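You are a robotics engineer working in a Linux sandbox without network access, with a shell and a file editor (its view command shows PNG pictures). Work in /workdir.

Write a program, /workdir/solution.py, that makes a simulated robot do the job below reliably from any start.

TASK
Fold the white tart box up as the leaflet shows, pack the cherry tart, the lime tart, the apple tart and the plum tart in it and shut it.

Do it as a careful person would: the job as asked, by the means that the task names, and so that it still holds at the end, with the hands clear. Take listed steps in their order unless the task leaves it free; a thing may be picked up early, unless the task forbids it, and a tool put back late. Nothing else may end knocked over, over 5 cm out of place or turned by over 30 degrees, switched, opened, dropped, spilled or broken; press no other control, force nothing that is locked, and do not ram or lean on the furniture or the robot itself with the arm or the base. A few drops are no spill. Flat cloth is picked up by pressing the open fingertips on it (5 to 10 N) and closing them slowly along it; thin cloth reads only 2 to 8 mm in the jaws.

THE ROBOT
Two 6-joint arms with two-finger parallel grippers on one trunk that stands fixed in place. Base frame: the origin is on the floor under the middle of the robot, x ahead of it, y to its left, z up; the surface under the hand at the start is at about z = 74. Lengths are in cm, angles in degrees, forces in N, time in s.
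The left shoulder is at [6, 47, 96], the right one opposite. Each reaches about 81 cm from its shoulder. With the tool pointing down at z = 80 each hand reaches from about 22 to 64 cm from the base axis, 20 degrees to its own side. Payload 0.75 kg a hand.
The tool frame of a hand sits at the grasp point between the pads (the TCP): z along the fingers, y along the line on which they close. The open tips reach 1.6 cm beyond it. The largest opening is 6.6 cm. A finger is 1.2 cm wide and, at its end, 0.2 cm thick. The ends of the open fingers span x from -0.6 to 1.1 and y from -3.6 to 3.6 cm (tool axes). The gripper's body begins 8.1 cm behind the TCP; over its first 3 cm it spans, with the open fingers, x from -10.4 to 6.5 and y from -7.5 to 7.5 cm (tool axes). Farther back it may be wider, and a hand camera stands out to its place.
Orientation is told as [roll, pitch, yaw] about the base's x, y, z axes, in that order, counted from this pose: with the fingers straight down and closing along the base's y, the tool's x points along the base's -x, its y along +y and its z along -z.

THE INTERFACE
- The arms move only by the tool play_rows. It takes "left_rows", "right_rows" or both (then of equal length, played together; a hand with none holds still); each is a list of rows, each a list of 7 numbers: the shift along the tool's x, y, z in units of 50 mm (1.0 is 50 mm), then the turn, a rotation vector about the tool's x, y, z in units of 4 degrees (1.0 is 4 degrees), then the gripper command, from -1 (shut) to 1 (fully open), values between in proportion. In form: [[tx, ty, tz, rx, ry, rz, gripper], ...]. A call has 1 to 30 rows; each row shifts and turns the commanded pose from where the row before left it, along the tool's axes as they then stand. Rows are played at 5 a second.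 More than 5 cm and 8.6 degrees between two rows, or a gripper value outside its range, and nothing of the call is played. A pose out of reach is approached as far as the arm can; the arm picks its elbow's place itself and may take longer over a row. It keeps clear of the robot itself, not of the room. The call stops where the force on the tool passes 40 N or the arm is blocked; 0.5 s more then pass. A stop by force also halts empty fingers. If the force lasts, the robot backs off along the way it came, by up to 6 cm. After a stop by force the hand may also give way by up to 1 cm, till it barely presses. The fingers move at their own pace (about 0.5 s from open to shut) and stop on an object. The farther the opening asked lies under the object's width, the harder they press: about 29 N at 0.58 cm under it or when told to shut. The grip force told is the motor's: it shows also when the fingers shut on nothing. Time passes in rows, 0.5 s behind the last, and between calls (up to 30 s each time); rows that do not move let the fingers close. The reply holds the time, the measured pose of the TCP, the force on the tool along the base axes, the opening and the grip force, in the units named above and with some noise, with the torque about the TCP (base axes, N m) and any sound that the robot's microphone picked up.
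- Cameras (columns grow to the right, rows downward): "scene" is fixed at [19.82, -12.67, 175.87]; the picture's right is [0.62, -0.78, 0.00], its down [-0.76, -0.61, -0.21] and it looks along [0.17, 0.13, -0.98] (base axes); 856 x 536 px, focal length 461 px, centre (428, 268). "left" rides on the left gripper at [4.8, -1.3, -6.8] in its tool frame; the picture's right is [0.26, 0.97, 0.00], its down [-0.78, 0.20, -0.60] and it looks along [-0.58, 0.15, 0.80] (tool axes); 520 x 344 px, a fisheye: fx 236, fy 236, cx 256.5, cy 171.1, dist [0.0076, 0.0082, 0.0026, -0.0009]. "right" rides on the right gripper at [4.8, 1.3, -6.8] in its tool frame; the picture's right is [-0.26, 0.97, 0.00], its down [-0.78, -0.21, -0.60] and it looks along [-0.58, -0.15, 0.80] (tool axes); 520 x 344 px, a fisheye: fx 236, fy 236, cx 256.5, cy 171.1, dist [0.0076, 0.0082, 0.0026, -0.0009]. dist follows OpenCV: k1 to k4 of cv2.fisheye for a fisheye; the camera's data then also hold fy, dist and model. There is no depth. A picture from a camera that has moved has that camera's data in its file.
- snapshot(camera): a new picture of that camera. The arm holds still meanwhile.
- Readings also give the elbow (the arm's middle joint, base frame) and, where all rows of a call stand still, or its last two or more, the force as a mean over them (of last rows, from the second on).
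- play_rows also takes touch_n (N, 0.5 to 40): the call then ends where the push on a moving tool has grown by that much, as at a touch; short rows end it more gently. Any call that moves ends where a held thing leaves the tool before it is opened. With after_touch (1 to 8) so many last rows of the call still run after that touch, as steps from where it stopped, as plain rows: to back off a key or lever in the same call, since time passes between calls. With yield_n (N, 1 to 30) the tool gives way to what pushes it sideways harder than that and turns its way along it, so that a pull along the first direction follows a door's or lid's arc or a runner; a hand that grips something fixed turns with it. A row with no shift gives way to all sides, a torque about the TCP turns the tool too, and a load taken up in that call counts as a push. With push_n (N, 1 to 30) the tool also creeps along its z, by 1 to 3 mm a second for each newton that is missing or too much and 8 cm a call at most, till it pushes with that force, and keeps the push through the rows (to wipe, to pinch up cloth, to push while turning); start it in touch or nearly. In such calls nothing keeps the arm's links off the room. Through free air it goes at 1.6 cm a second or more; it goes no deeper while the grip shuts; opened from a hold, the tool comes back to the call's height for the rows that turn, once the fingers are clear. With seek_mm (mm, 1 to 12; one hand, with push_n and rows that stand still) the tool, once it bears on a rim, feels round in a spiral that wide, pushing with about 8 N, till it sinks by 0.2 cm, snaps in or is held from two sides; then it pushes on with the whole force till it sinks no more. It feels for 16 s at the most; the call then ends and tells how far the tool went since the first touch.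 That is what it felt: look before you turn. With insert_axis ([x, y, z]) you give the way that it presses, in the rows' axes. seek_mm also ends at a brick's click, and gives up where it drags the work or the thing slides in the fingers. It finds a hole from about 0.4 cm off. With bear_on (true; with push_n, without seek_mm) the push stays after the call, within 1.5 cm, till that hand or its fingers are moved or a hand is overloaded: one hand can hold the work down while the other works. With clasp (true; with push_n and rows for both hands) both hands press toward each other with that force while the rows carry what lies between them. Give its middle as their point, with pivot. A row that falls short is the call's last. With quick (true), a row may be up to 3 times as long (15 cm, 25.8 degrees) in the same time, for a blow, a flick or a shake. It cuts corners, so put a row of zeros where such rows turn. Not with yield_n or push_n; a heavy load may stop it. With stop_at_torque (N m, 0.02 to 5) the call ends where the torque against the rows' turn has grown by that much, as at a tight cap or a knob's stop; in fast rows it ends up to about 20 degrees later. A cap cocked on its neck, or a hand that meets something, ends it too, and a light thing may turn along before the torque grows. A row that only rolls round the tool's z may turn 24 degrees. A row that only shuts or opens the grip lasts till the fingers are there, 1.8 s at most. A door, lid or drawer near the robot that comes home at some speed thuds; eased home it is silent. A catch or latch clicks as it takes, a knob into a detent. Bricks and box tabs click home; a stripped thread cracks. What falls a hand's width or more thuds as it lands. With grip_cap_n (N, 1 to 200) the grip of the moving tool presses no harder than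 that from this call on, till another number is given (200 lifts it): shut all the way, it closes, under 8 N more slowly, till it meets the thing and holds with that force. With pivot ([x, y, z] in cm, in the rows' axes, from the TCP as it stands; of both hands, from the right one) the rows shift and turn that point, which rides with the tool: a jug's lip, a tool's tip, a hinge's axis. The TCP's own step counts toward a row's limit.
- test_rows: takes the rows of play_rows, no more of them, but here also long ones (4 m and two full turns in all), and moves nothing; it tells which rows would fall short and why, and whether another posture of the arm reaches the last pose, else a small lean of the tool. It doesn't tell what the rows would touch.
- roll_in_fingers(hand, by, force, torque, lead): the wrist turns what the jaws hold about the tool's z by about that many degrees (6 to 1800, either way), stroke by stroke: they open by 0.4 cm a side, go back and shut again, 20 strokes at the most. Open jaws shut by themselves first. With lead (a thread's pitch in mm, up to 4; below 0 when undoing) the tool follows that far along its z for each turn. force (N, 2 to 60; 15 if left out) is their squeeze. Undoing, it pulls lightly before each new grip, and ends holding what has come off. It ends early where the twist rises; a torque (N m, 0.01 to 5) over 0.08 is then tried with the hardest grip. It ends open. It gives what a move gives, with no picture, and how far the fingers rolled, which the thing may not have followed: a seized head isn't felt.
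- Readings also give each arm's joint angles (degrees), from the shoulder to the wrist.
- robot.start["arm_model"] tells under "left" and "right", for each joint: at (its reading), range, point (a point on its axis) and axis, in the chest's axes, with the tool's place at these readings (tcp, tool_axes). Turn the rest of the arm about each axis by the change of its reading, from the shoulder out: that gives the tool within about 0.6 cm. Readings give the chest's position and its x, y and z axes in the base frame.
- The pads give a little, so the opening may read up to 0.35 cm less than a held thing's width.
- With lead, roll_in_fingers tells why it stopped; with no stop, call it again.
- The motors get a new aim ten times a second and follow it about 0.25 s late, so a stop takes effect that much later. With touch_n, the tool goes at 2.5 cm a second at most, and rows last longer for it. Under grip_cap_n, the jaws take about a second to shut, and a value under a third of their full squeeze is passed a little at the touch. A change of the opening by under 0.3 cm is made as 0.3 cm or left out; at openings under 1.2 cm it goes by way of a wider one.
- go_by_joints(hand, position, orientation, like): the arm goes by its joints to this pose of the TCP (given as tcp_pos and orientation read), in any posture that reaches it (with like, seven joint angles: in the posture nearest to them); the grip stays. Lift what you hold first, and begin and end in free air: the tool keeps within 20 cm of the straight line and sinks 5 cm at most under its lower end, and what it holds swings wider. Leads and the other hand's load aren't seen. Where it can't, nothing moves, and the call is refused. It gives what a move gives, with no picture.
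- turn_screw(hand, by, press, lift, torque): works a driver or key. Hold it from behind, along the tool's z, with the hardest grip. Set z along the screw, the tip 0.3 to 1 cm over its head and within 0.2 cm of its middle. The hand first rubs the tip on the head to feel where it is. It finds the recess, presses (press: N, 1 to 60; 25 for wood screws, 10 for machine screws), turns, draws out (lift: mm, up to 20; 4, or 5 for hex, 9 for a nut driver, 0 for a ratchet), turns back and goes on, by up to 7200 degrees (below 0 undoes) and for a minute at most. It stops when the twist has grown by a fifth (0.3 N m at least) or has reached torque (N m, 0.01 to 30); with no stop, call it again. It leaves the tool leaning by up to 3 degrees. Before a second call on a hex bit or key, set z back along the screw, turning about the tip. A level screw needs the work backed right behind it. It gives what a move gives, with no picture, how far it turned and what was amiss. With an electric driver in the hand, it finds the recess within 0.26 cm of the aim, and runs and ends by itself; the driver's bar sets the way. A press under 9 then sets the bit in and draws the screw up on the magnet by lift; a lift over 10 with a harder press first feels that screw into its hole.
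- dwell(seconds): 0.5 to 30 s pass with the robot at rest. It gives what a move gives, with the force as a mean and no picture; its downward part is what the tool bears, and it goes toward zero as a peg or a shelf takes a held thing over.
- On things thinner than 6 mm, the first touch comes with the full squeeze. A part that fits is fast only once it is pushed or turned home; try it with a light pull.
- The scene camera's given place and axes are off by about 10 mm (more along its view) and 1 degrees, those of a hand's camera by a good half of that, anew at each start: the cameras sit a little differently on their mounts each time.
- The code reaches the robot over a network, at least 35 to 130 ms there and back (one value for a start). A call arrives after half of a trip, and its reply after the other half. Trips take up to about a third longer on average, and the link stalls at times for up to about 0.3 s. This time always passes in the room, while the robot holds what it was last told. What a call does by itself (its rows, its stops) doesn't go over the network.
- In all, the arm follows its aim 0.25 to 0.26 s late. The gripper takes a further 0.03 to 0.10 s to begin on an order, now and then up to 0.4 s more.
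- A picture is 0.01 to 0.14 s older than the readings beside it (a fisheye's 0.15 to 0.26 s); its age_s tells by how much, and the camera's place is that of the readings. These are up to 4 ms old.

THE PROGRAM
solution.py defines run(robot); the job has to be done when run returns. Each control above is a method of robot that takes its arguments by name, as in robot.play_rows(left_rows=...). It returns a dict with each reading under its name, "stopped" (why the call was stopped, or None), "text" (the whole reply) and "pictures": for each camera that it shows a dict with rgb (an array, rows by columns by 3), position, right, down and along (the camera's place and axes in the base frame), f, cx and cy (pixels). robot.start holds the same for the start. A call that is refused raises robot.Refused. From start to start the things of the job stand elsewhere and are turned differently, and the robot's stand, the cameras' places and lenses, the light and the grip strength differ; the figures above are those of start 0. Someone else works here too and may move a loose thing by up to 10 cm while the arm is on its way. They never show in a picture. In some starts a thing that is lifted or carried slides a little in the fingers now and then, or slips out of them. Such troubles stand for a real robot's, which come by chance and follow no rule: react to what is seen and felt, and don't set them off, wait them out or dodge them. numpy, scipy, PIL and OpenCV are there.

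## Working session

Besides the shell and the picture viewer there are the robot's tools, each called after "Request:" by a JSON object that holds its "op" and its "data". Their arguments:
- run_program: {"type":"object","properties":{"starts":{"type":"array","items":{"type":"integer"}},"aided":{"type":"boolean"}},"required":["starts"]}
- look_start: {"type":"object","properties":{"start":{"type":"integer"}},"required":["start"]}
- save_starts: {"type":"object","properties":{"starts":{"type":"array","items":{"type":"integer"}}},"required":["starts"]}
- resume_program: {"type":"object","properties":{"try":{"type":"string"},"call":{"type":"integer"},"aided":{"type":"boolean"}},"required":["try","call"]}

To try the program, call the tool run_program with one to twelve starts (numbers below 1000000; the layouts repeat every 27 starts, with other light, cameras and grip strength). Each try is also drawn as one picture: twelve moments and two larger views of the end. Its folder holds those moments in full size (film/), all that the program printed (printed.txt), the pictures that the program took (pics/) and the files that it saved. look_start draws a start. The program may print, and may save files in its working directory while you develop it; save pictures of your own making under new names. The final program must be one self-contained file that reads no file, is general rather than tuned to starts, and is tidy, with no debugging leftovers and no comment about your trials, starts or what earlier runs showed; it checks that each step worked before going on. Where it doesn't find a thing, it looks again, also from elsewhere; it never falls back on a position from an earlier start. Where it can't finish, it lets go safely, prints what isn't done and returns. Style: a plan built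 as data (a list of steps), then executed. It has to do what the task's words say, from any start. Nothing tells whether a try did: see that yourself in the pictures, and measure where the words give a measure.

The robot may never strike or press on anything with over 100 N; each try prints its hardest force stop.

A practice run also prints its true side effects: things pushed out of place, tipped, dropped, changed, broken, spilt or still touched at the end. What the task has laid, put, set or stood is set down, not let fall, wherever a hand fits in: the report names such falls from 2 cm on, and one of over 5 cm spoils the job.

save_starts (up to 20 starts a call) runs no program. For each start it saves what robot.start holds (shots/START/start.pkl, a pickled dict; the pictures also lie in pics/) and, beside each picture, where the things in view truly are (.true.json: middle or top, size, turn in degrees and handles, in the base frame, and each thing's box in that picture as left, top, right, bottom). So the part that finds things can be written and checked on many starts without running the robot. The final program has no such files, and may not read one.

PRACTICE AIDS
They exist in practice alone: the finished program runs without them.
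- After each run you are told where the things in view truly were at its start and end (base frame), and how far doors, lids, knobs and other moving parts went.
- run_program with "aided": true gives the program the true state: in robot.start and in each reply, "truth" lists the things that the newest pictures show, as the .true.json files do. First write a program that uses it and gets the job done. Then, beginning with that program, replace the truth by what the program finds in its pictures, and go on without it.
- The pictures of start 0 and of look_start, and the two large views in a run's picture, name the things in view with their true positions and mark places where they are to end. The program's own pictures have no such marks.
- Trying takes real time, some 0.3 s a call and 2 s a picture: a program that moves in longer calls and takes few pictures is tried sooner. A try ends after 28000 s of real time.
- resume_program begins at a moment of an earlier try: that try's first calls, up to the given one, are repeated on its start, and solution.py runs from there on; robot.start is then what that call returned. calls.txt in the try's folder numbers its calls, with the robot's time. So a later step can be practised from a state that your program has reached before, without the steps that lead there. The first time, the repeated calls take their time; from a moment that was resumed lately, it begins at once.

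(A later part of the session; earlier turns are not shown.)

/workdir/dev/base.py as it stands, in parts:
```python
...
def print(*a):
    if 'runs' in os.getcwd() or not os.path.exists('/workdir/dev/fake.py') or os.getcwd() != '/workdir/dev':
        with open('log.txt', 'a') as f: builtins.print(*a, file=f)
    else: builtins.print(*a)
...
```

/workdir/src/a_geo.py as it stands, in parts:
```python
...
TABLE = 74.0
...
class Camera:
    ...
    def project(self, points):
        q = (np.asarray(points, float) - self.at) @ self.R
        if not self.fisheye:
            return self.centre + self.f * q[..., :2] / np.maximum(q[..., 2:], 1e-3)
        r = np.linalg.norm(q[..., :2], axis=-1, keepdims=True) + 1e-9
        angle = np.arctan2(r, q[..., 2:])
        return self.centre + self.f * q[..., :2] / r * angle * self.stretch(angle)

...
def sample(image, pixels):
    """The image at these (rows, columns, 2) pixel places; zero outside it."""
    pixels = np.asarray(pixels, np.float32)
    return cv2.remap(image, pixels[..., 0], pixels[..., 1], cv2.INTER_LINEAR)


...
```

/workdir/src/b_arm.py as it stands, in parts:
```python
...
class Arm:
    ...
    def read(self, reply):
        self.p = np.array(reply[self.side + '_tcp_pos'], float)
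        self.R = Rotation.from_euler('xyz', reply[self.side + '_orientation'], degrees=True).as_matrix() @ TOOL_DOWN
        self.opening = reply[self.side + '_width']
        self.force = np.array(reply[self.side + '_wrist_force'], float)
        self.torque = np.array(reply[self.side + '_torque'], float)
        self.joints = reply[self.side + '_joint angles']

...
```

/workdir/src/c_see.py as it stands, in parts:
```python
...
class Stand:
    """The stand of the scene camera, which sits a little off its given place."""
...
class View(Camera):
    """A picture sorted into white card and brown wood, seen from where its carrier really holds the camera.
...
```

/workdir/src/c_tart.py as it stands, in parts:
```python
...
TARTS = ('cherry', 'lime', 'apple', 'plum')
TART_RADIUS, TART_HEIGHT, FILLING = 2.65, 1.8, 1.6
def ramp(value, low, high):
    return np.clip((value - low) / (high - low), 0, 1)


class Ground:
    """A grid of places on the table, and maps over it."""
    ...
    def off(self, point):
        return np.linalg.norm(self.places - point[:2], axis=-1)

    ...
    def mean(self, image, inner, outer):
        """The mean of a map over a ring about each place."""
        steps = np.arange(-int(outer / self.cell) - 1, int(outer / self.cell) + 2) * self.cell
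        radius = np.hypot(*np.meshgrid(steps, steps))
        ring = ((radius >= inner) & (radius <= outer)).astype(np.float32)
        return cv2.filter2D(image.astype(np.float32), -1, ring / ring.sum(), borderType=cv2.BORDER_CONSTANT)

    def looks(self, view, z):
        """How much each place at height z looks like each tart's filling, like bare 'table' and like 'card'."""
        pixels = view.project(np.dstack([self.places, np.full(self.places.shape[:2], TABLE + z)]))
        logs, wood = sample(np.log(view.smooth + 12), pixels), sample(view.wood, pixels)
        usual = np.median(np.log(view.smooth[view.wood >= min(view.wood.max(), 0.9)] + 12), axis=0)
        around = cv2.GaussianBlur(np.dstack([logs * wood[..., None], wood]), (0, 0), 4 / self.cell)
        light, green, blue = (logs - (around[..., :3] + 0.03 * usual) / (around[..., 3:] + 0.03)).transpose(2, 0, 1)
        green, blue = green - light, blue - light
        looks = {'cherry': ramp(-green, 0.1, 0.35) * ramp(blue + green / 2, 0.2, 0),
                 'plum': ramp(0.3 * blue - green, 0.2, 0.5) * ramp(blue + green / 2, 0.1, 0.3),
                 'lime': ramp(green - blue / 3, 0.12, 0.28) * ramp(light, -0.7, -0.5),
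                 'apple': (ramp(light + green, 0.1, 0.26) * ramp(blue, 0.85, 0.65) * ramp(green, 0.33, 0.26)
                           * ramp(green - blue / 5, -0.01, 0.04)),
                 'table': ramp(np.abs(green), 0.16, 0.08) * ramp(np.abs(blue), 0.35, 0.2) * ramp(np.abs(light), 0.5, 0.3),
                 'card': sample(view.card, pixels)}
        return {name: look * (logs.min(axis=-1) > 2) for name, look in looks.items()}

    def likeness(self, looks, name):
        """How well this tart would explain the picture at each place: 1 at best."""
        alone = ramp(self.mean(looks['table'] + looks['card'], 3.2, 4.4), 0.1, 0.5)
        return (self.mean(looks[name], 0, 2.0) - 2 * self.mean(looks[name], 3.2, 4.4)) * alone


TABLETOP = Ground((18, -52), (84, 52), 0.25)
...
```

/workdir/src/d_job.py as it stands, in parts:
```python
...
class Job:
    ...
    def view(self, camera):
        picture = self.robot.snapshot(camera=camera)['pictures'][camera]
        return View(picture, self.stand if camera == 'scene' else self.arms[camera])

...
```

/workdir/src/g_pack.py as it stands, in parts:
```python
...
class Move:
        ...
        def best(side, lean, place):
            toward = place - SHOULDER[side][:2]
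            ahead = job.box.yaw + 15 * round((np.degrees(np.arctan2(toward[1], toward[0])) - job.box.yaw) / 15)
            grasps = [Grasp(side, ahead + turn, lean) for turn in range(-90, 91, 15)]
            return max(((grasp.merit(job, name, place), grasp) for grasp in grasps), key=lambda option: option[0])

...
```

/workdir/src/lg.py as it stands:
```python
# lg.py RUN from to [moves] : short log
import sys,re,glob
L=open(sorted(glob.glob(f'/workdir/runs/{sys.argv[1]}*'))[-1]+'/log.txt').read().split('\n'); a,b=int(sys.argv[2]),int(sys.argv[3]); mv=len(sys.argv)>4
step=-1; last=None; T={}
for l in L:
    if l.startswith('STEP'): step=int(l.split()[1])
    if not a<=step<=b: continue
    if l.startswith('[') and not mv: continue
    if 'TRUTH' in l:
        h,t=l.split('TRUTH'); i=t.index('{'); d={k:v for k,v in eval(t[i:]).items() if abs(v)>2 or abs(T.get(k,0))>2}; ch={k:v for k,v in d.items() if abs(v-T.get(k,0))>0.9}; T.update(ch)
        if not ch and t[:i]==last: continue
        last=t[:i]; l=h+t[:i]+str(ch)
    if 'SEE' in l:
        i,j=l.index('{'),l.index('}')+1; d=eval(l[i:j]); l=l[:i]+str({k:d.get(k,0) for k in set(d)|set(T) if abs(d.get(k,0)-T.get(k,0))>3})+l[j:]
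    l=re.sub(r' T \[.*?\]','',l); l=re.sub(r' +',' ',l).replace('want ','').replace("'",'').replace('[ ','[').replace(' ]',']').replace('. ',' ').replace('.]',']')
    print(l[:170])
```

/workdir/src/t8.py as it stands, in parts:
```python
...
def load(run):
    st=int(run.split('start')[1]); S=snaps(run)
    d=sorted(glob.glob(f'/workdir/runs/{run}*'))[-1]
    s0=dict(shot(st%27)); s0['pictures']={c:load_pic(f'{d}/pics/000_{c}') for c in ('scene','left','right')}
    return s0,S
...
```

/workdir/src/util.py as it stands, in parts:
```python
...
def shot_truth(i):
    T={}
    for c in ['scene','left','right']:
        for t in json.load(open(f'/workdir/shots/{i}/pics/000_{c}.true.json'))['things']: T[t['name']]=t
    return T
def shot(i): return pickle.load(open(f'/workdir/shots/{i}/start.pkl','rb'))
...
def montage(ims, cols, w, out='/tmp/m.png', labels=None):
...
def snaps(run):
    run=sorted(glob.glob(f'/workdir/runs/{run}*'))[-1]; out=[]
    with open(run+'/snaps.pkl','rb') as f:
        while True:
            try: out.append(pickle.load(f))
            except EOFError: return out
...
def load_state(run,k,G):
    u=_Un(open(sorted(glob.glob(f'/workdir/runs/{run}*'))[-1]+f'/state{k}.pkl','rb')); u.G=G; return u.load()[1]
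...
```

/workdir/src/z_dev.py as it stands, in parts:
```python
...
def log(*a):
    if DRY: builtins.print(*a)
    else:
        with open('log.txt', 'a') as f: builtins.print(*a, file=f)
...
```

View /tmp/m.png

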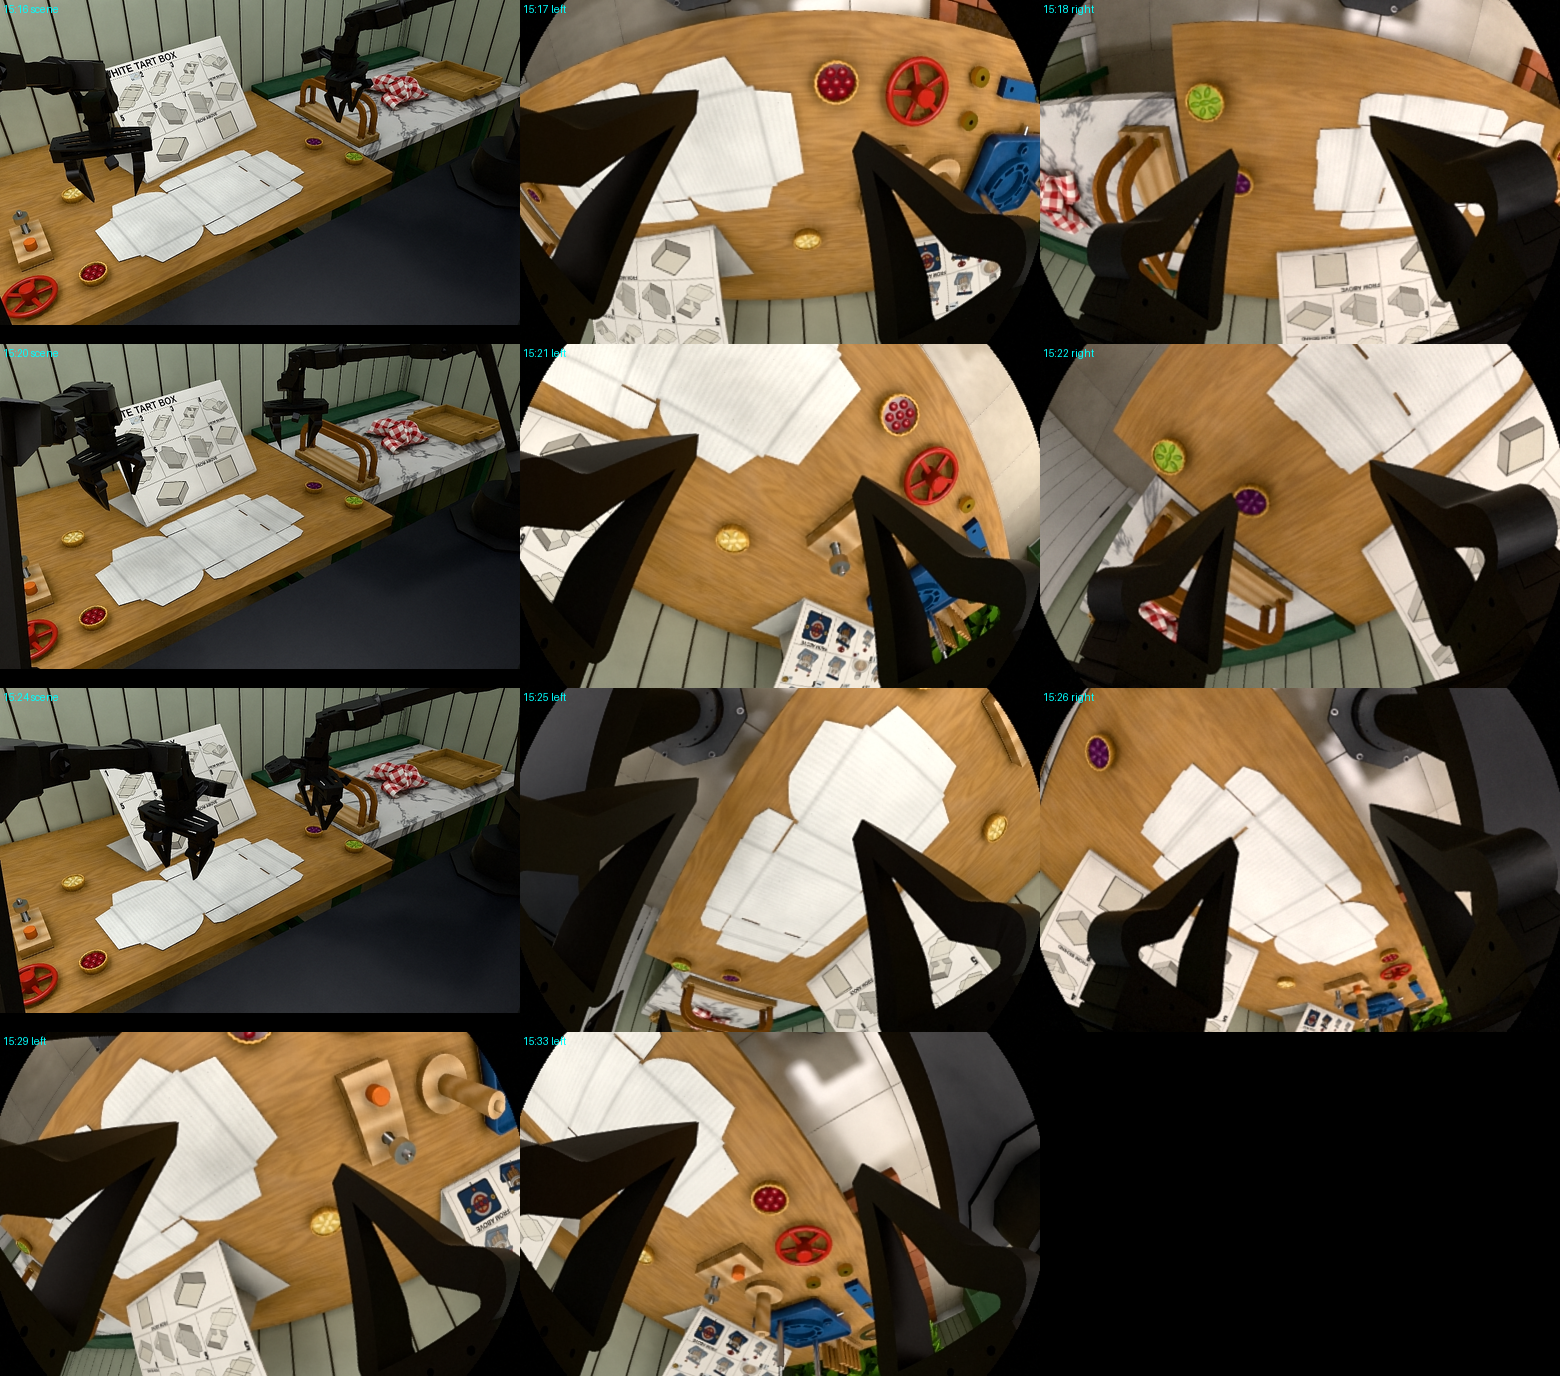

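```bash
cd /workdir/src; cat t19.py t20.py; cat > t23.py <<'E'
from g_pack import *
from util import *
import sys
G=dict(globals())
def feats(g,view,z=FILLING):
    pixels = view.project(np.dstack([g.places, np.full(g.places.shape[:2], TABLE + z)]))
    logs, wood = sample(np.log(view.smooth + 12), pixels), sample(view.wood, pixels)
    usual = np.median(np.log(view.smooth[view.wood >= min(view.wood.max(), 0.9)] + 12), axis=0)
    around = cv2.GaussianBlur(np.dstack([logs * wood[..., None], wood]), (0, 0), 4 / g.cell)
    light, green, blue = (logs - (around[..., :3] + 0.03 * usual) / (around[..., 3:] + 0.03)).transpose(2, 0, 1)
    return light,green-light,blue-light
for run in sys.argv[1:]:
    job=load_state(run,1,G); T=shot_truth(int(run.split('start')[1])%27)
    for n,c,r in snaps(run):
        if not 16<=n<=26: continue
        for a in job.arms.arm.values(): a.read(r)
        v=View(r['pictures'][c],job.stand if c=='scene' else job.arms[c])
        L=TABLETOP.looks(v,FILLING); F=feats(TABLETOP,v); out=[]
        for name in TARTS:
            p=np.array(T[name+' tart']['centre'][:2]); lk=TABLETOP.likeness(L,name); near=TABLETOP.off(p)<2.5
            out.append('%s %.2f/%.2f'%(name[:2],lk[near].max(),lk[~(TABLETOP.off(p)<4)].max()))
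        p=np.array(T['cherry tart']['centre'][:2]); m=TABLETOP.off(p)<1.8
        print(run[-2:],n,c[0],*out,*[np.percentile(f[m],[10,50,90]) for f in F])
E
python3 t23.py 057_start15 057_start0 057_start16 057_start21
```

```text
from util import *
from c_see import *
CELL=0.25
GX,GY=np.meshgrid(np.arange(18,84,CELL),np.arange(-52,52,CELL),indexing='ij')
def tint(cam,z=75.6):
    px=cam.project(np.stack([GX,GY,np.full_like(GX,z)],-1))
    rgb=sample(cv2.GaussianBlur(cam.rgb.astype(np.float32),(0,0),.7),px)
    r,g,b=rgb.transpose(2,0,1)+4
    wood=((g/r>.5)&(g/r<.85)&(b/r<.5)&(r>50)).astype(np.float32)
    L=np.log(rgb+12)
    blur=lambda a:cv2.GaussianBlur(a,(0,0),4/CELL)
    ref=blur(L*wood[...,None])/(blur(wood)[...,None]+1e-4)
    return rgb,L-ref,wood
if __name__=='__main__':
  for n in ('cherry','apple','lime','plum'):
    out=[]
    for i in range(27):
        for c in ('scene','left' if n in('cherry','apple') else 'right'):
            rgb,D,wood=tint(Camera(shot(i)['pictures'][c])); t=shot_truth(i)[n+' tart']['centre']
            k=np.zeros((17,17),np.float32); cv2.circle(k,(8,8),7,1,-1); k/=k.sum()
            M=cv2.filter2D(D,-1,k); dark=cv2.filter2D((rgb.max(-1)<45).astype(np.float32),-1,k)
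            w={'cherry':(1,-1.5,.5),'apple':(0,1,.5),'lime':(-1,1,0),'plum':(0,-1,1)}[n]
            s=M@np.array(w,np.float32); s[(np.hypot(GX-t[0],GY-t[1])>3.5)]=-9
            a=np.unravel_index(s.argmax(),s.shape)
            grey=cv2.filter2D((np.ptp(rgb,axis=-1)<.25*rgb.max(-1)+6).astype(np.float32),-1,k)
            if grey[a]<.1: out.append((i,c=='scene',*M[a]))
    out=np.array(out); print(n,len(out)); v=out[:,2:]
    f=np.c_[v[:,0],v[:,1]-v[:,0],v[:,2]-v[:,0]]
    print(np.percentile(f,[0,5,25,50,75,95,100],axis=0).T)
from util import *
from d_tart import *
G=TABLETOP; R={n:[] for n in TARTS}; F={n:[] for n in TARTS}
t0=time.time()
for i in range(27):
    T=shot_truth(i)
    for c in ('scene','left','right'):
        cam=Camera(shot(i)['pictures'][c]); L=G.likeness(cam)
        for n in TARTS:
            d=np.linalg.norm(G.places-T[n+' tart']['centre'][:2],axis=-1)
            if c=='scene' or (c=='left')==(n in('cherry','apple')): R[n].append(L[n][d<4].max())
            s=np.where(d>7,L[n],-1); a=np.unravel_index(s.argmax(),s.shape); F[n].append((round(float(s[a]),2),i,c,G.places[a].tolist()))
print((time.time()-t0)/81)
for n in TARTS:
    print(n,np.array(R[n]).reshape(-1,2).T.round(1)); print('  false',sorted(F[n])[::-1][:6])
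15 16 s ch 0.39/0.59 li 0.94/0.24 ap 0.94/0.32 pl 0.85/0.01 [-0.37 -0.17  0.1 ] [-1.47 -1.18 -0.33] [-0.63 -0.33  0.2 ]
15 17 l ch 0.55/0.07 li -0.00/0.23 ap 0.99/0.49 pl 0.56/0.00 [-0.38 -0.26 -0.02] [-1.4  -0.96 -0.35] [-0.52 -0.27  0.16]
15 18 r ch 0.02/0.31 li 1.00/0.08 ap 0.00/0.76 pl 0.51/0.00 [-4.98 -4.98 -4.97] [0.37 0.38 0.38] [1.06 1.11 1.15]
15 20 s ch 0.40/0.38 li 0.93/0.26 ap 0.99/0.54 pl 0.88/0.01 [-0.36 -0.17  0.1 ] [-1.48 -1.19 -0.33] [-0.59 -0.32  0.2 ]
15 21 l ch 0.65/0.01 li 0.00/0.10 ap 0.99/0.30 pl 0.00/0.02 [-0.34 -0.18  0.02] [-0.82 -0.42 -0.08] [-0.25  0.06  0.43]
15 22 r ch 0.00/0.15 li 1.00/0.08 ap 0.00/0.14 pl 0.96/0.00 [-5.13 -5.13 -5.13] [0.33 0.33 0.33] [0.99 0.99 0.99]
15 24 s ch 0.35/0.55 li 0.95/0.23 ap 0.99/0.27 pl 0.85/0.01 [-0.36 -0.18  0.1 ] [-1.49 -1.2  -0.34] [-0.63 -0.33  0.2 ]
15 25 l ch 0.00/0.12 li 0.77/0.23 ap 0.99/0.34 pl 0.66/0.00 [-5.3  -5.28 -5.27] [0.3 0.3 0.3] [0.85 0.86 0.86]
15 26 r ch 0.71/0.53 li 0.00/0.36 ap 0.98/0.56 pl 0.92/0.00 [-0.21 -0.15 -0.08] [-0.79 -0.53 -0.17] [-0.39 -0.2   0.  ]
t0 16 s ch 0.48/0.12 li 0.71/0.04 ap 1.00/0.56 pl 0.49/0.01 [-1.82 -1.31 -0.37] [-0.66 -0.08  0.27] [-0.14  0.31  0.63]
t0 17 l ch 0.55/0.37 li 0.00/0.14 ap 0.98/0.29 pl 0.00/0.00 [-0.38 -0.23  0.04] [-1.48 -1.12 -0.32] [-0.83 -0.57  0.09]
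t0 18 r ch 0.00/0.18 li 0.72/0.14 ap 0.00/0.44 pl 0.87/0.00 [-5.14 -5.14 -5.14] [0.31 0.31 0.31] [0.97 0.97 0.97]
t0 20 s ch 0.97/0.31 li 0.79/0.16 ap 1.00/0.55 pl -0.00/0.01 [-0.36 -0.25  0.  ] [-1.41 -0.92 -0.18] [-0.76 -0.47  0.07]
t0 21 l ch 0.94/0.27 li 0.00/0.23 ap 0.80/0.49 pl 0.00/0.00 [-0.36 -0.24 -0.01] [-1.3  -0.87 -0.23] [-0.69 -0.37  0.11]
t0 22 r ch 0.00/0.15 li 1.00/0.06 ap -0.00/0.60 pl 0.92/0.00 [-5.14 -5.14 -5.14] [0.32 0.32 0.32] [1.03 1.03 1.03]
t0 24 s ch 0.10/0.36 li 0.00/0.04 ap 0.98/0.53 pl 0.90/0.00 [-1.25 -1.01 -0.92] [0.13 0.27 0.29] [0.55 0.78 0.83]
t0 25 l ch 0.50/0.15 li 0.83/0.23 ap -0.00/0.64 pl 0.54/0.00 [-5.32 -5.3  -0.06] [-1.51  0.54  0.57] [-0.66  1.03  1.05]
t0 26 r ch 0.89/0.21 li 0.00/0.31 ap 0.31/0.46 pl 0.85/0.00 [-0.21 -0.12 -0.  ] [-0.78 -0.46 -0.18] [-0.4  -0.2   0.02]
16 16 s ch 0.88/0.45 li 0.85/0.51 ap 1.00/0.38 pl 0.98/0.00 [-0.41 -0.3  -0.1 ] [-1.38 -1.01 -0.49] [-0.69 -0.48  0.02]
16 17 l ch 0.77/0.13 li -0.00/0.56 ap 1.00/0.37 pl 0.00/0.00 [-0.53 -0.36 -0.08] [-1.53 -1.2  -0.48] [-0.87 -0.7   0.02]
16 18 r ch 0.00/0.28 li 1.00/0.01 ap 0.00/0.35 pl 0.00/0.00 [-0.56 -0.53 -0.51] [0.18 0.19 0.21] [0.59 0.63 0.66]
16 20 s ch 0.91/0.37 li 0.88/0.47 ap 0.99/0.36 pl 0.99/0.00 [-0.35 -0.23 -0.03] [-1.44 -1.01 -0.48] [-0.77 -0.48  0.05]
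16 21 l ch 0.47/0.21 li 0.00/0.41 ap 0.98/0.36 pl 0.00/0.02 [-0.28 -0.12  0.04] [-0.77 -0.25  0.06] [-0.21  0.26  0.57]
16 22 r ch -0.00/0.07 li 0.99/0.09 ap -0.00/0.31 pl 0.78/0.00 [-5.32 -5.32 -5.32] [0.33 0.33 0.33] [1.06 1.06 1.06]
16 24 s ch 0.80/0.46 li 0.86/0.23 ap 1.00/0.51 pl 0.97/0.00 [-0.32 -0.21 -0.02] [-1.47 -1.   -0.48] [-0.79 -0.5   0.02]
16 25 l ch 0.51/0.37 li 0.77/0.16 ap 1.00/0.40 pl 0.55/0.00 [-0.4  -0.25  0.01] [-1.63 -1.23 -0.49] [-0.89 -0.64  0.07]
16 26 r ch 0.86/0.54 li 0.26/0.37 ap 0.91/0.53 pl 0.79/0.00 [-0.29 -0.18 -0.07] [-0.98 -0.63 -0.32] [-0.7  -0.34 -0.06]
21 16 s ch 0.38/0.31 li 0.46/0.08 ap 0.99/0.20 pl 0.94/0.01 [-1.14 -0.93 -0.15] [-0.74  0.24  0.34] [-0.13  0.81  0.99]
21 17 l ch 0.99/0.07 li 0.00/0.05 ap 1.00/0.46 pl 0.00/0.00 [-0.42 -0.28 -0.03] [-1.4  -1.18 -0.62] [-0.73 -0.54  0.03]
21 18 r ch 0.00/0.18 li 1.00/0.08 ap 0.00/0.70 pl 0.79/0.00 [-5.01 -4.97 -4.94] [0.3 0.3 0.3] [0.97 1.   1.02]
21 20 s ch 0.82/0.14 li 0.57/0.14 ap 0.05/0.27 pl 0.95/0.05 [-0.34 -0.21 -0.07] [-0.87 -0.58 -0.33] [-0.25  0.09  0.33]
21 21 l ch 0.58/0.02 li 0.00/0.11 ap 0.98/0.42 pl 0.00/0.05 [-0.38 -0.19 -0.05] [-0.85 -0.42 -0.09] [-0.27  0.16  0.48]
21 22 r ch 0.00/0.10 li 0.84/0.04 ap -0.00/0.16 pl 0.90/0.00 [-5.07 -5.07 -5.07] [0.32 0.32 0.32] [1.08 1.08 1.08]
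21 24 s ch 0.13/0.34 li 0.94/0.07 ap 0.99/0.34 pl 0.95/0.00 [-2.01 -1.15 -0.68] [-0.32  0.29  0.33] [0.09 0.82 0.89]
21 25 l ch 0.32/0.11 li 0.95/0.13 ap 0.99/0.42 pl 0.48/0.00 [-4.96 -4.94 -0.3 ] [-1.31  0.4   0.42] [-0.66  1.06  1.07]
21 26 r ch 0.82/0.54 li 1.00/0.27 ap 0.98/0.65 pl 0.78/0.00 [-0.25 -0.18 -0.11] [-0.71 -0.47 -0.26] [-0.33 -0.18 -0.04]
```

```bash
cd /workdir/src; cat > t24.py <<'E'
from g_pack import *
from util import *
import sys,re
G=dict(globals())
# cache: ground-projected features around every tart, and whole-table features for false positives
def feats(g,view,z=FILLING):
    pixels = view.project(np.dstack([g.places, np.full(g.places.shape[:2], TABLE + z)]))
    logs, wood = sample(np.log(view.smooth + 12), pixels), sample(view.wood, pixels)
    usual = np.median(np.log(view.smooth[view.wood >= min(view.wood.max(), 0.9)] + 12), axis=0)
    around = cv2.GaussianBlur(np.dstack([logs * wood[..., None], wood]), (0, 0), 4 / g.cell)
    light, green, blue = (logs - (around[..., :3] + 0.03 * usual) / (around[..., 3:] + 0.03)).transpose(2, 0, 1)
    return np.float16([light,green-light,blue-light,sample(view.card,pixels),logs.min(axis=-1)>2])
D=[]
for i in range(27):
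    for c in('scene','left','right'): D.append((i,f'shot{i}{c}',feats(TABLETOP,View(shot(i)['pictures'][c],Stand()))))
seen=set()
for d in sorted(glob.glob('/workdir/runs/0[2-5]*'))[::-1]:
    s=int(d.split('start')[1])
    if s in seen or not os.path.exists(d+'/snaps.pkl'): continue
    S=[x for x in snaps(os.path.basename(d)) if x[0]<=(34 if '057' in d and s==15 else 26 if '057' in d else 14)]
    if len(S)<6: continue
    seen.add(s)
    for n,c,r in S: D.append((s%27,f'{os.path.basename(d)}:{n}',feats(TABLETOP,View(r['pictures'][c],Stand()))))
print(len(D),seen); pickle.dump(D,open('/workdir/dev/tartfeat.pkl','wb'))
E
python3 t24.py; cat > t25.py <<'E'
from g_pack import *
from util import *
D=pickle.load(open('/workdir/dev/tartfeat.pkl','rb')); g=TABLETOP
TR={i:shot_truth(i) for i in range(27)}
def looks(F,V):
    light,green,blue,card,ok=F.astype(np.float32)
    L={'cherry': [ramp(-green, 0.1, 0.35) * ramp(blue + green / 2, 0.2, 0),
                  ramp(-green, 0.05, 0.3) * ramp(blue + green / 2 - light/3, 0.55, 0.35)*ramp(light-green/6,0.3,0.15),
                  ramp(-green, 0.05, 0.3) * ramp(blue + green / 2 - light/3, 0.55, 0.35)*ramp(light,0.15,0.0),
                  ramp(0.25*blue-green, 0.05, 0.25) * ramp(blue + green / 2 - light/3, 0.55, 0.35)*ramp(light,0.15,0.0)][V],
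                 'plum': ramp(0.3 * blue - green, 0.2, 0.5) * ramp(blue + green / 2, 0.1, 0.3),
                 'lime': ramp(green - blue / 3, 0.12, 0.28) * ramp(light, -0.7, -0.5),
                 'apple': (ramp(light + green, 0.1, 0.26) * ramp(blue, 0.85, 0.65) * ramp(green, 0.33, 0.26)
                           * ramp(green - blue / 5, -0.01, 0.04)),
                 'table': ramp(np.abs(green), 0.16, 0.08) * ramp(np.abs(blue), 0.35, 0.2) * ramp(np.abs(light), 0.5, 0.3),
                 'card': card}
    return {k:v*ok for k,v in L.items()}
def like(L,name,W):
    alone = ramp(g.mean(L['table'] + L['card'], 3.2, 4.4), 0.1, 0.5)
    ring=g.mean(L[name], 3.2, 4.4)
    return (g.mean(L[name], 0, 2.0) - [2*ring,ramp(ring,0.12,0.45)][W]) * alone
import sys
for name,V,W in [('cherry',0,0),('cherry',0,1),('cherry',1,1),('cherry',2,1),('cherry',3,1),('plum',0,0),('plum',0,1),('lime',0,0),('lime',0,1),('apple',0,0),('apple',0,1)]:
    P=[];N=[]
    for i,tag,F in D:
        lk=like(looks(F,V),name,W); d=g.off(np.array(TR[i][name+' tart']['centre']))
        P.append(lk[d<4].max()); s=np.where(d>7,lk,-1); N.append((round(float(s.max()),2),tag,g.best(s).tolist()))
    P=np.array(P); n=np.array([x[0] for x in N])
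    print(name,V,W,'pos>.6,.7,.8,.9',[(P>t).sum() for t in(.6,.7,.8,.9)],'neg',[(n>t).sum() for t in(.5,.6,.7,.8)],sorted(N)[::-1][:3])
E
python3 t25.py | sed 's/np.int64//g'
```

```text
226 {0, 3, 100, 9, 73, 10, 13, 46, 15, 16, 19, 21, 26}
cherry 0 0 pos>.6,.7,.8,.9 [(74), (60), (51), (42)] neg [(12), (4), (3), (3)] [(0.91, '026_start26:9', [42.75, 32.75]), (0.82, 'shot24right', [35.75, 23.75]), (0.82, '057_start0:26', [49.5, 48.75])]
cherry 0 1 pos>.6,.7,.8,.9 [(74), (60), (51), (42)] neg [(20), (6), (3), (3)] [(0.91, '026_start26:9', [42.75, 32.75]), (0.82, 'shot24right', [35.75, 23.75]), (0.82, '057_start0:26', [49.5, 48.5])]
cherry 1 1 pos>.6,.7,.8,.9 [(76), (69), (56), (46)] neg [(20), (8), (5), (4)] [(0.96, '026_start26:9', [42.75, 32.75]), (0.86, '057_start0:26', [49.5, 48.5]), (0.85, 'shot24right', [35.75, 23.75])]
cherry 2 1 pos>.6,.7,.8,.9 [(75), (65), (53), (46)] neg [(17), (5), (4), (3)] [(0.95, '026_start26:9', [42.75, 32.75]), (0.86, '057_start0:26', [49.5, 48.5]), (0.85, 'shot24right', [35.75, 23.75])]
cherry 3 1 pos>.6,.7,.8,.9 [(75), (66), (52), (45)] neg [(22), (13), (8), (4)] [(0.96, '026_start26:9', [42.5, 33.0]), (0.83, '057_start0:26', [49.5, 48.5]), (0.81, 'shot24right', [35.75, 23.75])]
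plum 0 0 pos>.6,.7,.8,.9 [(87), (74), (54), (35)] neg [(2), (1), (1), (1)] [(0.93, 'shot24right', [52.75, -40.5]), (0.58, 'shot9right', [56.75, -32.25]), (0.5, 'shot0right', [52.5, -27.25])]
plum 0 1 pos>.6,.7,.8,.9 [(87), (74), (54), (35)] neg [(3), (1), (1), (1)] [(0.93, 'shot24right', [52.75, -40.5]), (0.58, 'shot9right', [56.75, -32.25]), (0.52, 'shot4left', [51.75, -42.0])]
lime 0 0 pos>.6,.7,.8,.9 [(93), (87), (77), (57)] neg [(15), (6), (3), (1)] [(0.85, '026_start13:8', [41.25, -40.25]), (0.79, 'shot24right', [39.25, -41.25]), (0.75, 'shot8right', [72.5, -35.0])]
lime 0 1 pos>.6,.7,.8,.9 [(93), (91), (78), (59)] neg [(17), (6), (3), (3)] [(0.93, '026_start13:8', [41.25, -40.25]), (0.87, 'shot8right', [72.5, -35.0]), (0.85, 'shot24right', [39.25, -41.25])]
apple 0 0 pos>.6,.7,.8,.9 [(104), (100), (92), (78)] neg [(67), (24), (12), (6)] [(0.95, '046_start9:14', [51.5, 40.75]), (0.91, '029_start100:6', [68.0, 34.0]), (0.88, '028_start46:6', [68.5, 34.0])]
apple 0 1 pos>.6,.7,.8,.9 [(105), (100), (94), (82)] neg [(156), (110), (56), (18)] [(1.0, '046_start9:14', [51.75, 40.5]), (1.0, '028_start46:6', [69.0, 33.75]), (0.99, '029_start100:6', [68.25, 33.75])]
```

```bash
cd /workdir/src; python3 - <<'E'
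import re
s=open('c_tart.py').read()
s=s.replace("""'cherry': ramp(-green, 0.1, 0.35) * ramp(blue + green / 2, 0.2, 0),""",
"""'cherry': (ramp(-green, 0.05, 0.3) * ramp(blue + green / 2 - light / 3, 0.55, 0.35)
                            * ramp(light - green / 6, 0.3, 0.15)),""")
open('c_tart.py','w').write(s)
E
python3 t23.py 057_start15 057_start0 057_start16 | cut -c1-62; cat > t26.py <<'E'
from g_pack import *
from util import *
G=dict(globals()); ims=[]
for run,ns in (('057_start15',(16,17,21)),('057_start0',(17,)),('057_start16',(21,))):
  job=load_state(run,1,G); T=shot_truth(int(run.split('start')[1])%27)
  for n,c,r in snaps(run):
    if n in ns:
        for a in job.arms.arm.values(): a.read(r)
        v=View(r['pictures'][c],job.stand if c=='scene' else job.arms[c]); p=np.array(T['cherry tart']['centre'][:2])
        g=Ground(p-[8,6],p+[8,14],0.125); L=g.looks(v,FILLING)
        rgb=sample(v.rgb,v.project(np.dstack([g.places,np.full(g.places.shape[:2],75.6)])))
        ims+=[np.vstack([rgb,np.uint8(255*np.dstack([L['cherry'],L['table'],L['plum']]))])]
montage(ims,5,300)
E
python3 t26.py
```

```text
15 16 s ch 0.40/0.39 li 0.94/0.24 ap 0.94/0.32 pl 0.85/0.01 [-
15 17 l ch 0.56/0.39 li -0.00/0.23 ap 0.99/0.49 pl 0.56/0.00 [
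15 18 r ch 0.01/0.42 li 1.00/0.08 ap 0.00/0.76 pl 0.51/0.00 [-
15 20 s ch 0.40/0.32 li 0.93/0.26 ap 0.99/0.54 pl 0.88/0.01 [-
15 21 l ch 0.76/0.05 li 0.00/0.10 ap 0.99/0.30 pl 0.00/0.02 [-
15 22 r ch 0.00/0.25 li 1.00/0.08 ap 0.00/0.14 pl 0.96/0.00 [-
15 24 s ch 0.35/0.38 li 0.95/0.23 ap 0.99/0.27 pl 0.85/0.01 [-
15 25 l ch 0.00/0.33 li 0.77/0.23 ap 0.99/0.34 pl 0.66/0.00 [-
15 26 r ch 0.74/0.58 li 0.00/0.36 ap 0.98/0.56 pl 0.92/0.00 [-
t0 16 s ch 0.52/0.17 li 0.71/0.04 ap 1.00/0.56 pl 0.49/0.01 [-
t0 17 l ch 0.56/0.38 li 0.00/0.14 ap 0.98/0.29 pl 0.00/0.00 [-
t0 18 r ch 0.00/0.24 li 0.72/0.14 ap 0.00/0.44 pl 0.87/0.00 [-
t0 20 s ch 0.99/0.21 li 0.79/0.16 ap 1.00/0.55 pl -0.00/0.01 [
t0 21 l ch 0.98/0.22 li 0.00/0.23 ap 0.80/0.49 pl 0.00/0.00 [-
t0 22 r ch -0.00/0.23 li 1.00/0.06 ap -0.00/0.60 pl 0.92/0.00 
t0 24 s ch 0.12/0.22 li 0.00/0.04 ap 0.98/0.53 pl 0.90/0.00 [-
t0 25 l ch 0.50/0.55 li 0.83/0.23 ap -0.00/0.64 pl 0.54/0.00 [
t0 26 r ch 0.91/0.18 li 0.00/0.31 ap 0.31/0.46 pl 0.85/0.00 [-
16 16 s ch 0.91/0.46 li 0.85/0.51 ap 1.00/0.38 pl 0.98/0.00 [-
16 17 l ch 0.78/0.22 li -0.00/0.56 ap 1.00/0.37 pl 0.00/0.00 [
16 18 r ch 0.00/0.40 li 1.00/0.01 ap 0.00/0.35 pl 0.00/0.00 [-
16 20 s ch 0.93/0.50 li 0.88/0.47 ap 0.99/0.36 pl 0.99/0.00 [-
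16 21 l ch 0.55/0.13 li 0.00/0.41 ap 0.98/0.36 pl 0.00/0.02 [-
16 22 r ch -0.00/0.26 li 0.99/0.09 ap -0.00/0.31 pl 0.78/0.00 
16 24 s ch 0.81/0.38 li 0.86/0.23 ap 1.00/0.51 pl 0.97/0.00 [-
16 25 l ch 0.52/0.32 li 0.77/0.16 ap 1.00/0.40 pl 0.55/0.00 [-
16 26 r ch 0.86/0.58 li 0.26/0.37 ap 0.91/0.53 pl 0.79/0.00 [-
(1500, 480)
```

View /tmp/m.png

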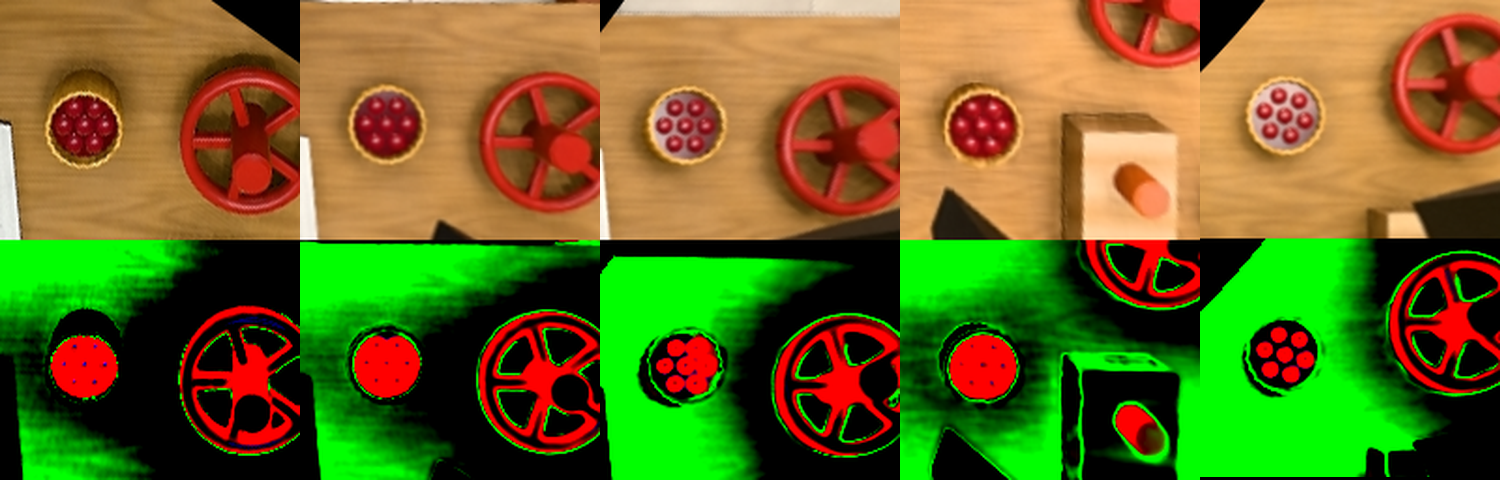

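```bash
cd /workdir/src; python3 - <<'E'
s=open('c_tart.py').read()
s=s.replace("""        logs, wood = sample(np.log(view.smooth + 12), pixels), sample(view.wood, pixels)
        usual = np.median(np.log(view.smooth[view.wood >= min(view.wood.max(), 0.9)] + 12), axis=0)
""","""        logs = sample(np.log(view.smooth + 12), pixels)
        usual = np.median(np.log(view.smooth[view.wood >= min(view.wood.max(), 0.9)] + 12), axis=0)
        wood = sample(view.wood, pixels) * ramp(np.abs((logs - usual) @ np.float32([-1, 1, 0])), 0.2, 0.1)
""")
open('c_tart.py','w').write(s)
s=open('t24.py').read()
s=s.replace("    around = ","    wood=wood* ramp(np.abs((logs - usual) @ np.float32([-1, 1, 0])), 0.2, 0.1)\n    around = ")
open('t24.py','w').write(s)
E
python3 t23.py 057_start15 057_start0 | cut -c1-62; python3 t24.py; sed -i "s/^for name,V,W in .*/for name,V,W in [('cherry',0,0),('cherry',1,0),('cherry',2,0),('plum',0,0),('lime',0,0),('apple',0,0)]:/" t25.py; python3 t25.py | sed 's/np.int64//g'
```

```text
15 16 s ch 0.93/0.41 li 0.96/0.20 ap 0.95/0.18 pl 0.86/0.01 [-
15 17 l ch 0.99/0.48 li 0.00/0.17 ap 0.99/0.45 pl 0.60/0.01 [-
15 18 r ch 0.03/0.62 li 1.00/0.08 ap -0.00/0.16 pl 0.51/0.00 [
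15 20 s ch 0.94/0.40 li 0.96/0.18 ap 0.99/0.23 pl 0.89/0.01 [-
15 21 l ch 0.85/0.10 li 0.00/0.07 ap 0.99/0.23 pl 0.00/0.04 [-
15 22 r ch 0.00/0.37 li 1.00/0.07 ap 0.00/0.12 pl 0.96/0.00 [-
15 24 s ch 0.93/0.41 li 0.96/0.17 ap 0.99/0.18 pl 0.86/0.01 [-
15 25 l ch 0.00/0.31 li 0.84/0.19 ap 0.99/0.31 pl 0.69/0.00 [-
15 26 r ch 0.85/0.61 li 0.00/0.20 ap 0.99/0.52 pl 0.92/0.00 [-
t0 16 s ch 0.63/0.29 li 0.83/0.02 ap 1.00/0.27 pl 0.50/0.01 [-
t0 17 l ch 0.99/0.40 li 0.00/0.03 ap 0.98/0.30 pl 0.00/0.00 [-
t0 18 r ch 0.00/0.27 li 0.82/0.11 ap 0.00/0.47 pl 0.87/0.00 [-
t0 20 s ch 1.00/0.29 li 0.89/0.02 ap 1.00/0.28 pl 0.00/0.00 [-
t0 21 l ch 0.99/0.28 li 0.00/0.09 ap 0.80/0.36 pl 0.00/0.00 [-
t0 22 r ch -0.00/0.44 li 1.00/0.12 ap -0.00/0.58 pl 0.92/0.00 
t0 24 s ch 0.13/0.27 li 0.00/0.04 ap 0.97/0.45 pl 0.91/0.00 [-
t0 25 l ch 0.71/0.53 li 0.89/0.16 ap -0.00/0.59 pl 0.58/0.00 [
t0 26 r ch 0.86/0.37 li 0.00/0.18 ap 0.39/0.38 pl 0.86/0.00 [-
226 {0, 3, 100, 9, 73, 10, 13, 46, 15, 16, 19, 21, 26}
cherry 0 0 pos>.6,.7,.8,.9 [(99), (89), (82), (76)] neg [(48), (13), (5), (4)] [(0.97, '057_start0:26', [49.0, 48.75]), (0.96, '026_start26:9', [42.75, 32.75]), (0.89, 'shot24right', [35.75, 23.75])]
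cherry 1 0 pos>.6,.7,.8,.9 [(101), (92), (83), (72)] neg [(42), (21), (8), (5)] [(0.91, 'shot24right', [35.75, 23.75]), (0.91, '026_start26:9', [42.75, 33.0]), (0.88, '057_start0:26', [49.0, 49.0])]
cherry 2 0 pos>.6,.7,.8,.9 [(99), (88), (81), (69)] neg [(42), (19), (8), (3)] [(0.91, 'shot24right', [35.75, 23.75]), (0.91, '026_start26:9', [42.75, 33.0]), (0.88, '057_start0:26', [49.0, 49.0])]
plum 0 0 pos>.6,.7,.8,.9 [(91), (76), (59), (38)] neg [(3), (1), (1), (1)] [(0.94, 'shot24right', [52.75, -40.5]), (0.59, 'shot9right', [56.75, -32.25]), (0.51, 'shot0right', [52.5, -27.25])]
lime 0 0 pos>.6,.7,.8,.9 [(101), (95), (86), (72)] neg [(11), (7), (5), (0)] [(0.78, '028_start73:8', [31.25, -24.25]), (0.77, '026_start13:8', [41.25, -40.5]), (0.76, '045_start19:10', [31.0, -24.0])]
apple 0 0 pos>.6,.7,.8,.9 [(105), (100), (93), (82)] neg [(42), (20), (9), (4)] [(0.92, '046_start9:14', [51.5, 40.75]), (0.89, '029_start100:6', [68.0, 34.0]), (0.86, '028_start46:6', [68.75, 34.0])]
```

```bash
cd /workdir/runs; for r in 045_start16 045_start19 047_start19 048_start19 050_start19 052_start19 055_start19 056_start19 057_start0 057_start16 057_start21; do echo -n "$r: "; grep -e "SEE" -e STEP $r/log.txt | awk '{if($1=="STEP") printf "| %s ",$7; else printf "%s ",$NF}'; echo; done; cd ../src; python3 lg.py 057_start0 7 9 | tail -32
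```

```text
045_start16: | find_box | drag_box 0.67 | crease_panel 0.71 0.72 0.73 0.74 0.73 0.72 0.73 0.73 0.74 0.74 | drag_box 0.68 | crease_panel 0.69 0.67 0.67 0.71 0.76 0.64 0.64 | drag_box 0.58 | crease_panel 0.57 0.61 0.65 0.65 0.71 0.69 0.72 0.73 | fold_ears 0.7 0.67 0.67 | fold_ears 0.74 0.69 0.69 
045_start19: | find_box | drag_box 0.86 | crease_panel 0.86 0.86 0.87 0.86 0.86 | drag_box 0.87 | crease_panel 0.86 0.85 0.88 0.89 0.94 0.83 0.65 0.78 
047_start19: 
048_start19: | roll_front | top 
050_start19: | peek 0.92 | crease_panel 0.95 0.95 0.93 0.94 | crease_panel 0.98 0.97 0.97 0.97 | crease_panel 0.96 0.95 0.93 0.92 0.96 0.95 0.97 0.97 0.97 | peek 0.87 | shut_lid | wait | peek 0.74 |  
052_start19: | shut_lid | wait | peek 0.19 |  
055_start19: | peek 0.92 | crease_panel 0.96 0.96 0.95 | crease_panel 0.97 0.96 0.96 0.96 0.95 | crease_panel 0.93 0.96 0.94 0.93 0.94 0.95 0.94 0.92 0.94 0.96 0.93 
056_start19: | crease_panel 0.92 0.91 0.92 0.94 0.95 0.91 0.91 | peek 0.87 | shut_lid | wait |  
057_start0: | find_box | scout | make_room | drag_box 0.83 0.82 | crease_panel 0.81 0.78 0.78 | drag_box 0.82 | crease_panel 0.76 0.76 0.77 0.76 0.82 0.81 0.81 0.74 0.71 | drag_box 0.28 0.28 | crease_panel 0.78 0.79 0.79 0.77 
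057_start16: | find_box | scout | make_room | drag_box 0.64 0.69 | crease_panel 0.64 0.63 0.62 | drag_box | crease_panel 0.67 0.65 0.69 0.7 0.73 0.69 0.66 | drag_box 0.32 0.32 | crease_panel 0.68 0.72 0.03 0.02 0.02 0.02 0.02 0.02 0.66 0.66 0.66 
057_start21: | find_box | scout | make_room | drag_box 0.76 0.76 | crease_panel 0.66 0.66 0.64 | drag_box | crease_panel 0.66 0.67 0.66 0.67 
 SEE [38.52 2.56 2.39] {} 0.28
STEP 8 after call 173 t=256 crease_panel [side-, 80, 147, 1, 5]
 SEE [35.71 2.28 9.18] {side-: 4.7} 0.78
 stroke 1 0 44
 !!EASE 180 left [-0.9 8] [-67.21 49.68 82.32 3.03 47.5 11.58]
 !! ["left hand out of reach, approached as far as the arm can: row 8 (row 8: the arm would meet the robots body; short by 0.7 cm and 1.0 degrees)"]
 RETRY a pose is out of reach
 !!EASE 181 left [-0.3 3] [-67.17 46.53 82.72 2.1 49.62 12.37]
 !! ["left hand out of reach, approached as far as the arm can: row 1 (row 1: the arm would meet the robots body; short by 0.4 cm and 1.0 degrees)"]
 !!EASE 182 left [-0.3 3] [-67.16 46.5 82.83 2.07 49.45 12.4]
 SEE [35.56 2.27 9.36] {} 0.79
 stroke 1 0 44
 !!EASE 192 left [-0.9 7] [-67.42 49.65 82.37 3.04 47.49 11.18]
 !! ["left hand out of reach, approached as far as the arm can: row 4 (row 4: the arm would meet the robots body; short by 0.5 cm and 0.0 degrees)"]
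 RETRY a pose is out of reach
 !!EASE 193 left [-0.4 0] [-67.4 46.26 82.23 2.63 50.92 11.82]
 !! ["left hand out of reach, approached as far as the arm can: row 1 (row 1: the arm would meet the robots body; short by 0.5 cm and 1.0 degrees)"]
 !!EASE 194 left [-0.4 0] [-67.4 46.32 82.31 2.63 50.78 11.81]
 SEE [35.58 2.25 9.32] {} 0.79
 stroke 1 0 44
 !!EASE 204 left [-0.9 7] [-67.4 49.68 82.33 3.04 47.51 11.24]
 !! ["left hand out of reach, approached as far as the arm can: row 4 (row 4: the arm would meet the robots body; short by 0.9 cm and 0.0 degrees)"]
 RETRY a pose is out of reach
 !!EASE 205 left [-0.2 0] [-67.49 45.83 82.06 2.51 51.64 11.72]
 SEE [35.58 2.26 9.31] {} 0.77
 stroke 1 0 44
 !!EASE 215 left [-0.9 7] [-67.4 49.67 82.34 3.04 47.5 11.25]
 !! ["left hand out of reach, approached as far as the arm can: row 4 (row 4: the arm would meet the robots body; short by 0.9 cm and 0.0 degrees)"]
 RETRY a pose is out of reach
 !!EASE 216 left [-0.3 0] [-67.49 46 82.14 2.65 51.38 11.84]
FAILED a pose is out of reach
grep: 047_start19/log.txt: No such file or directory
```

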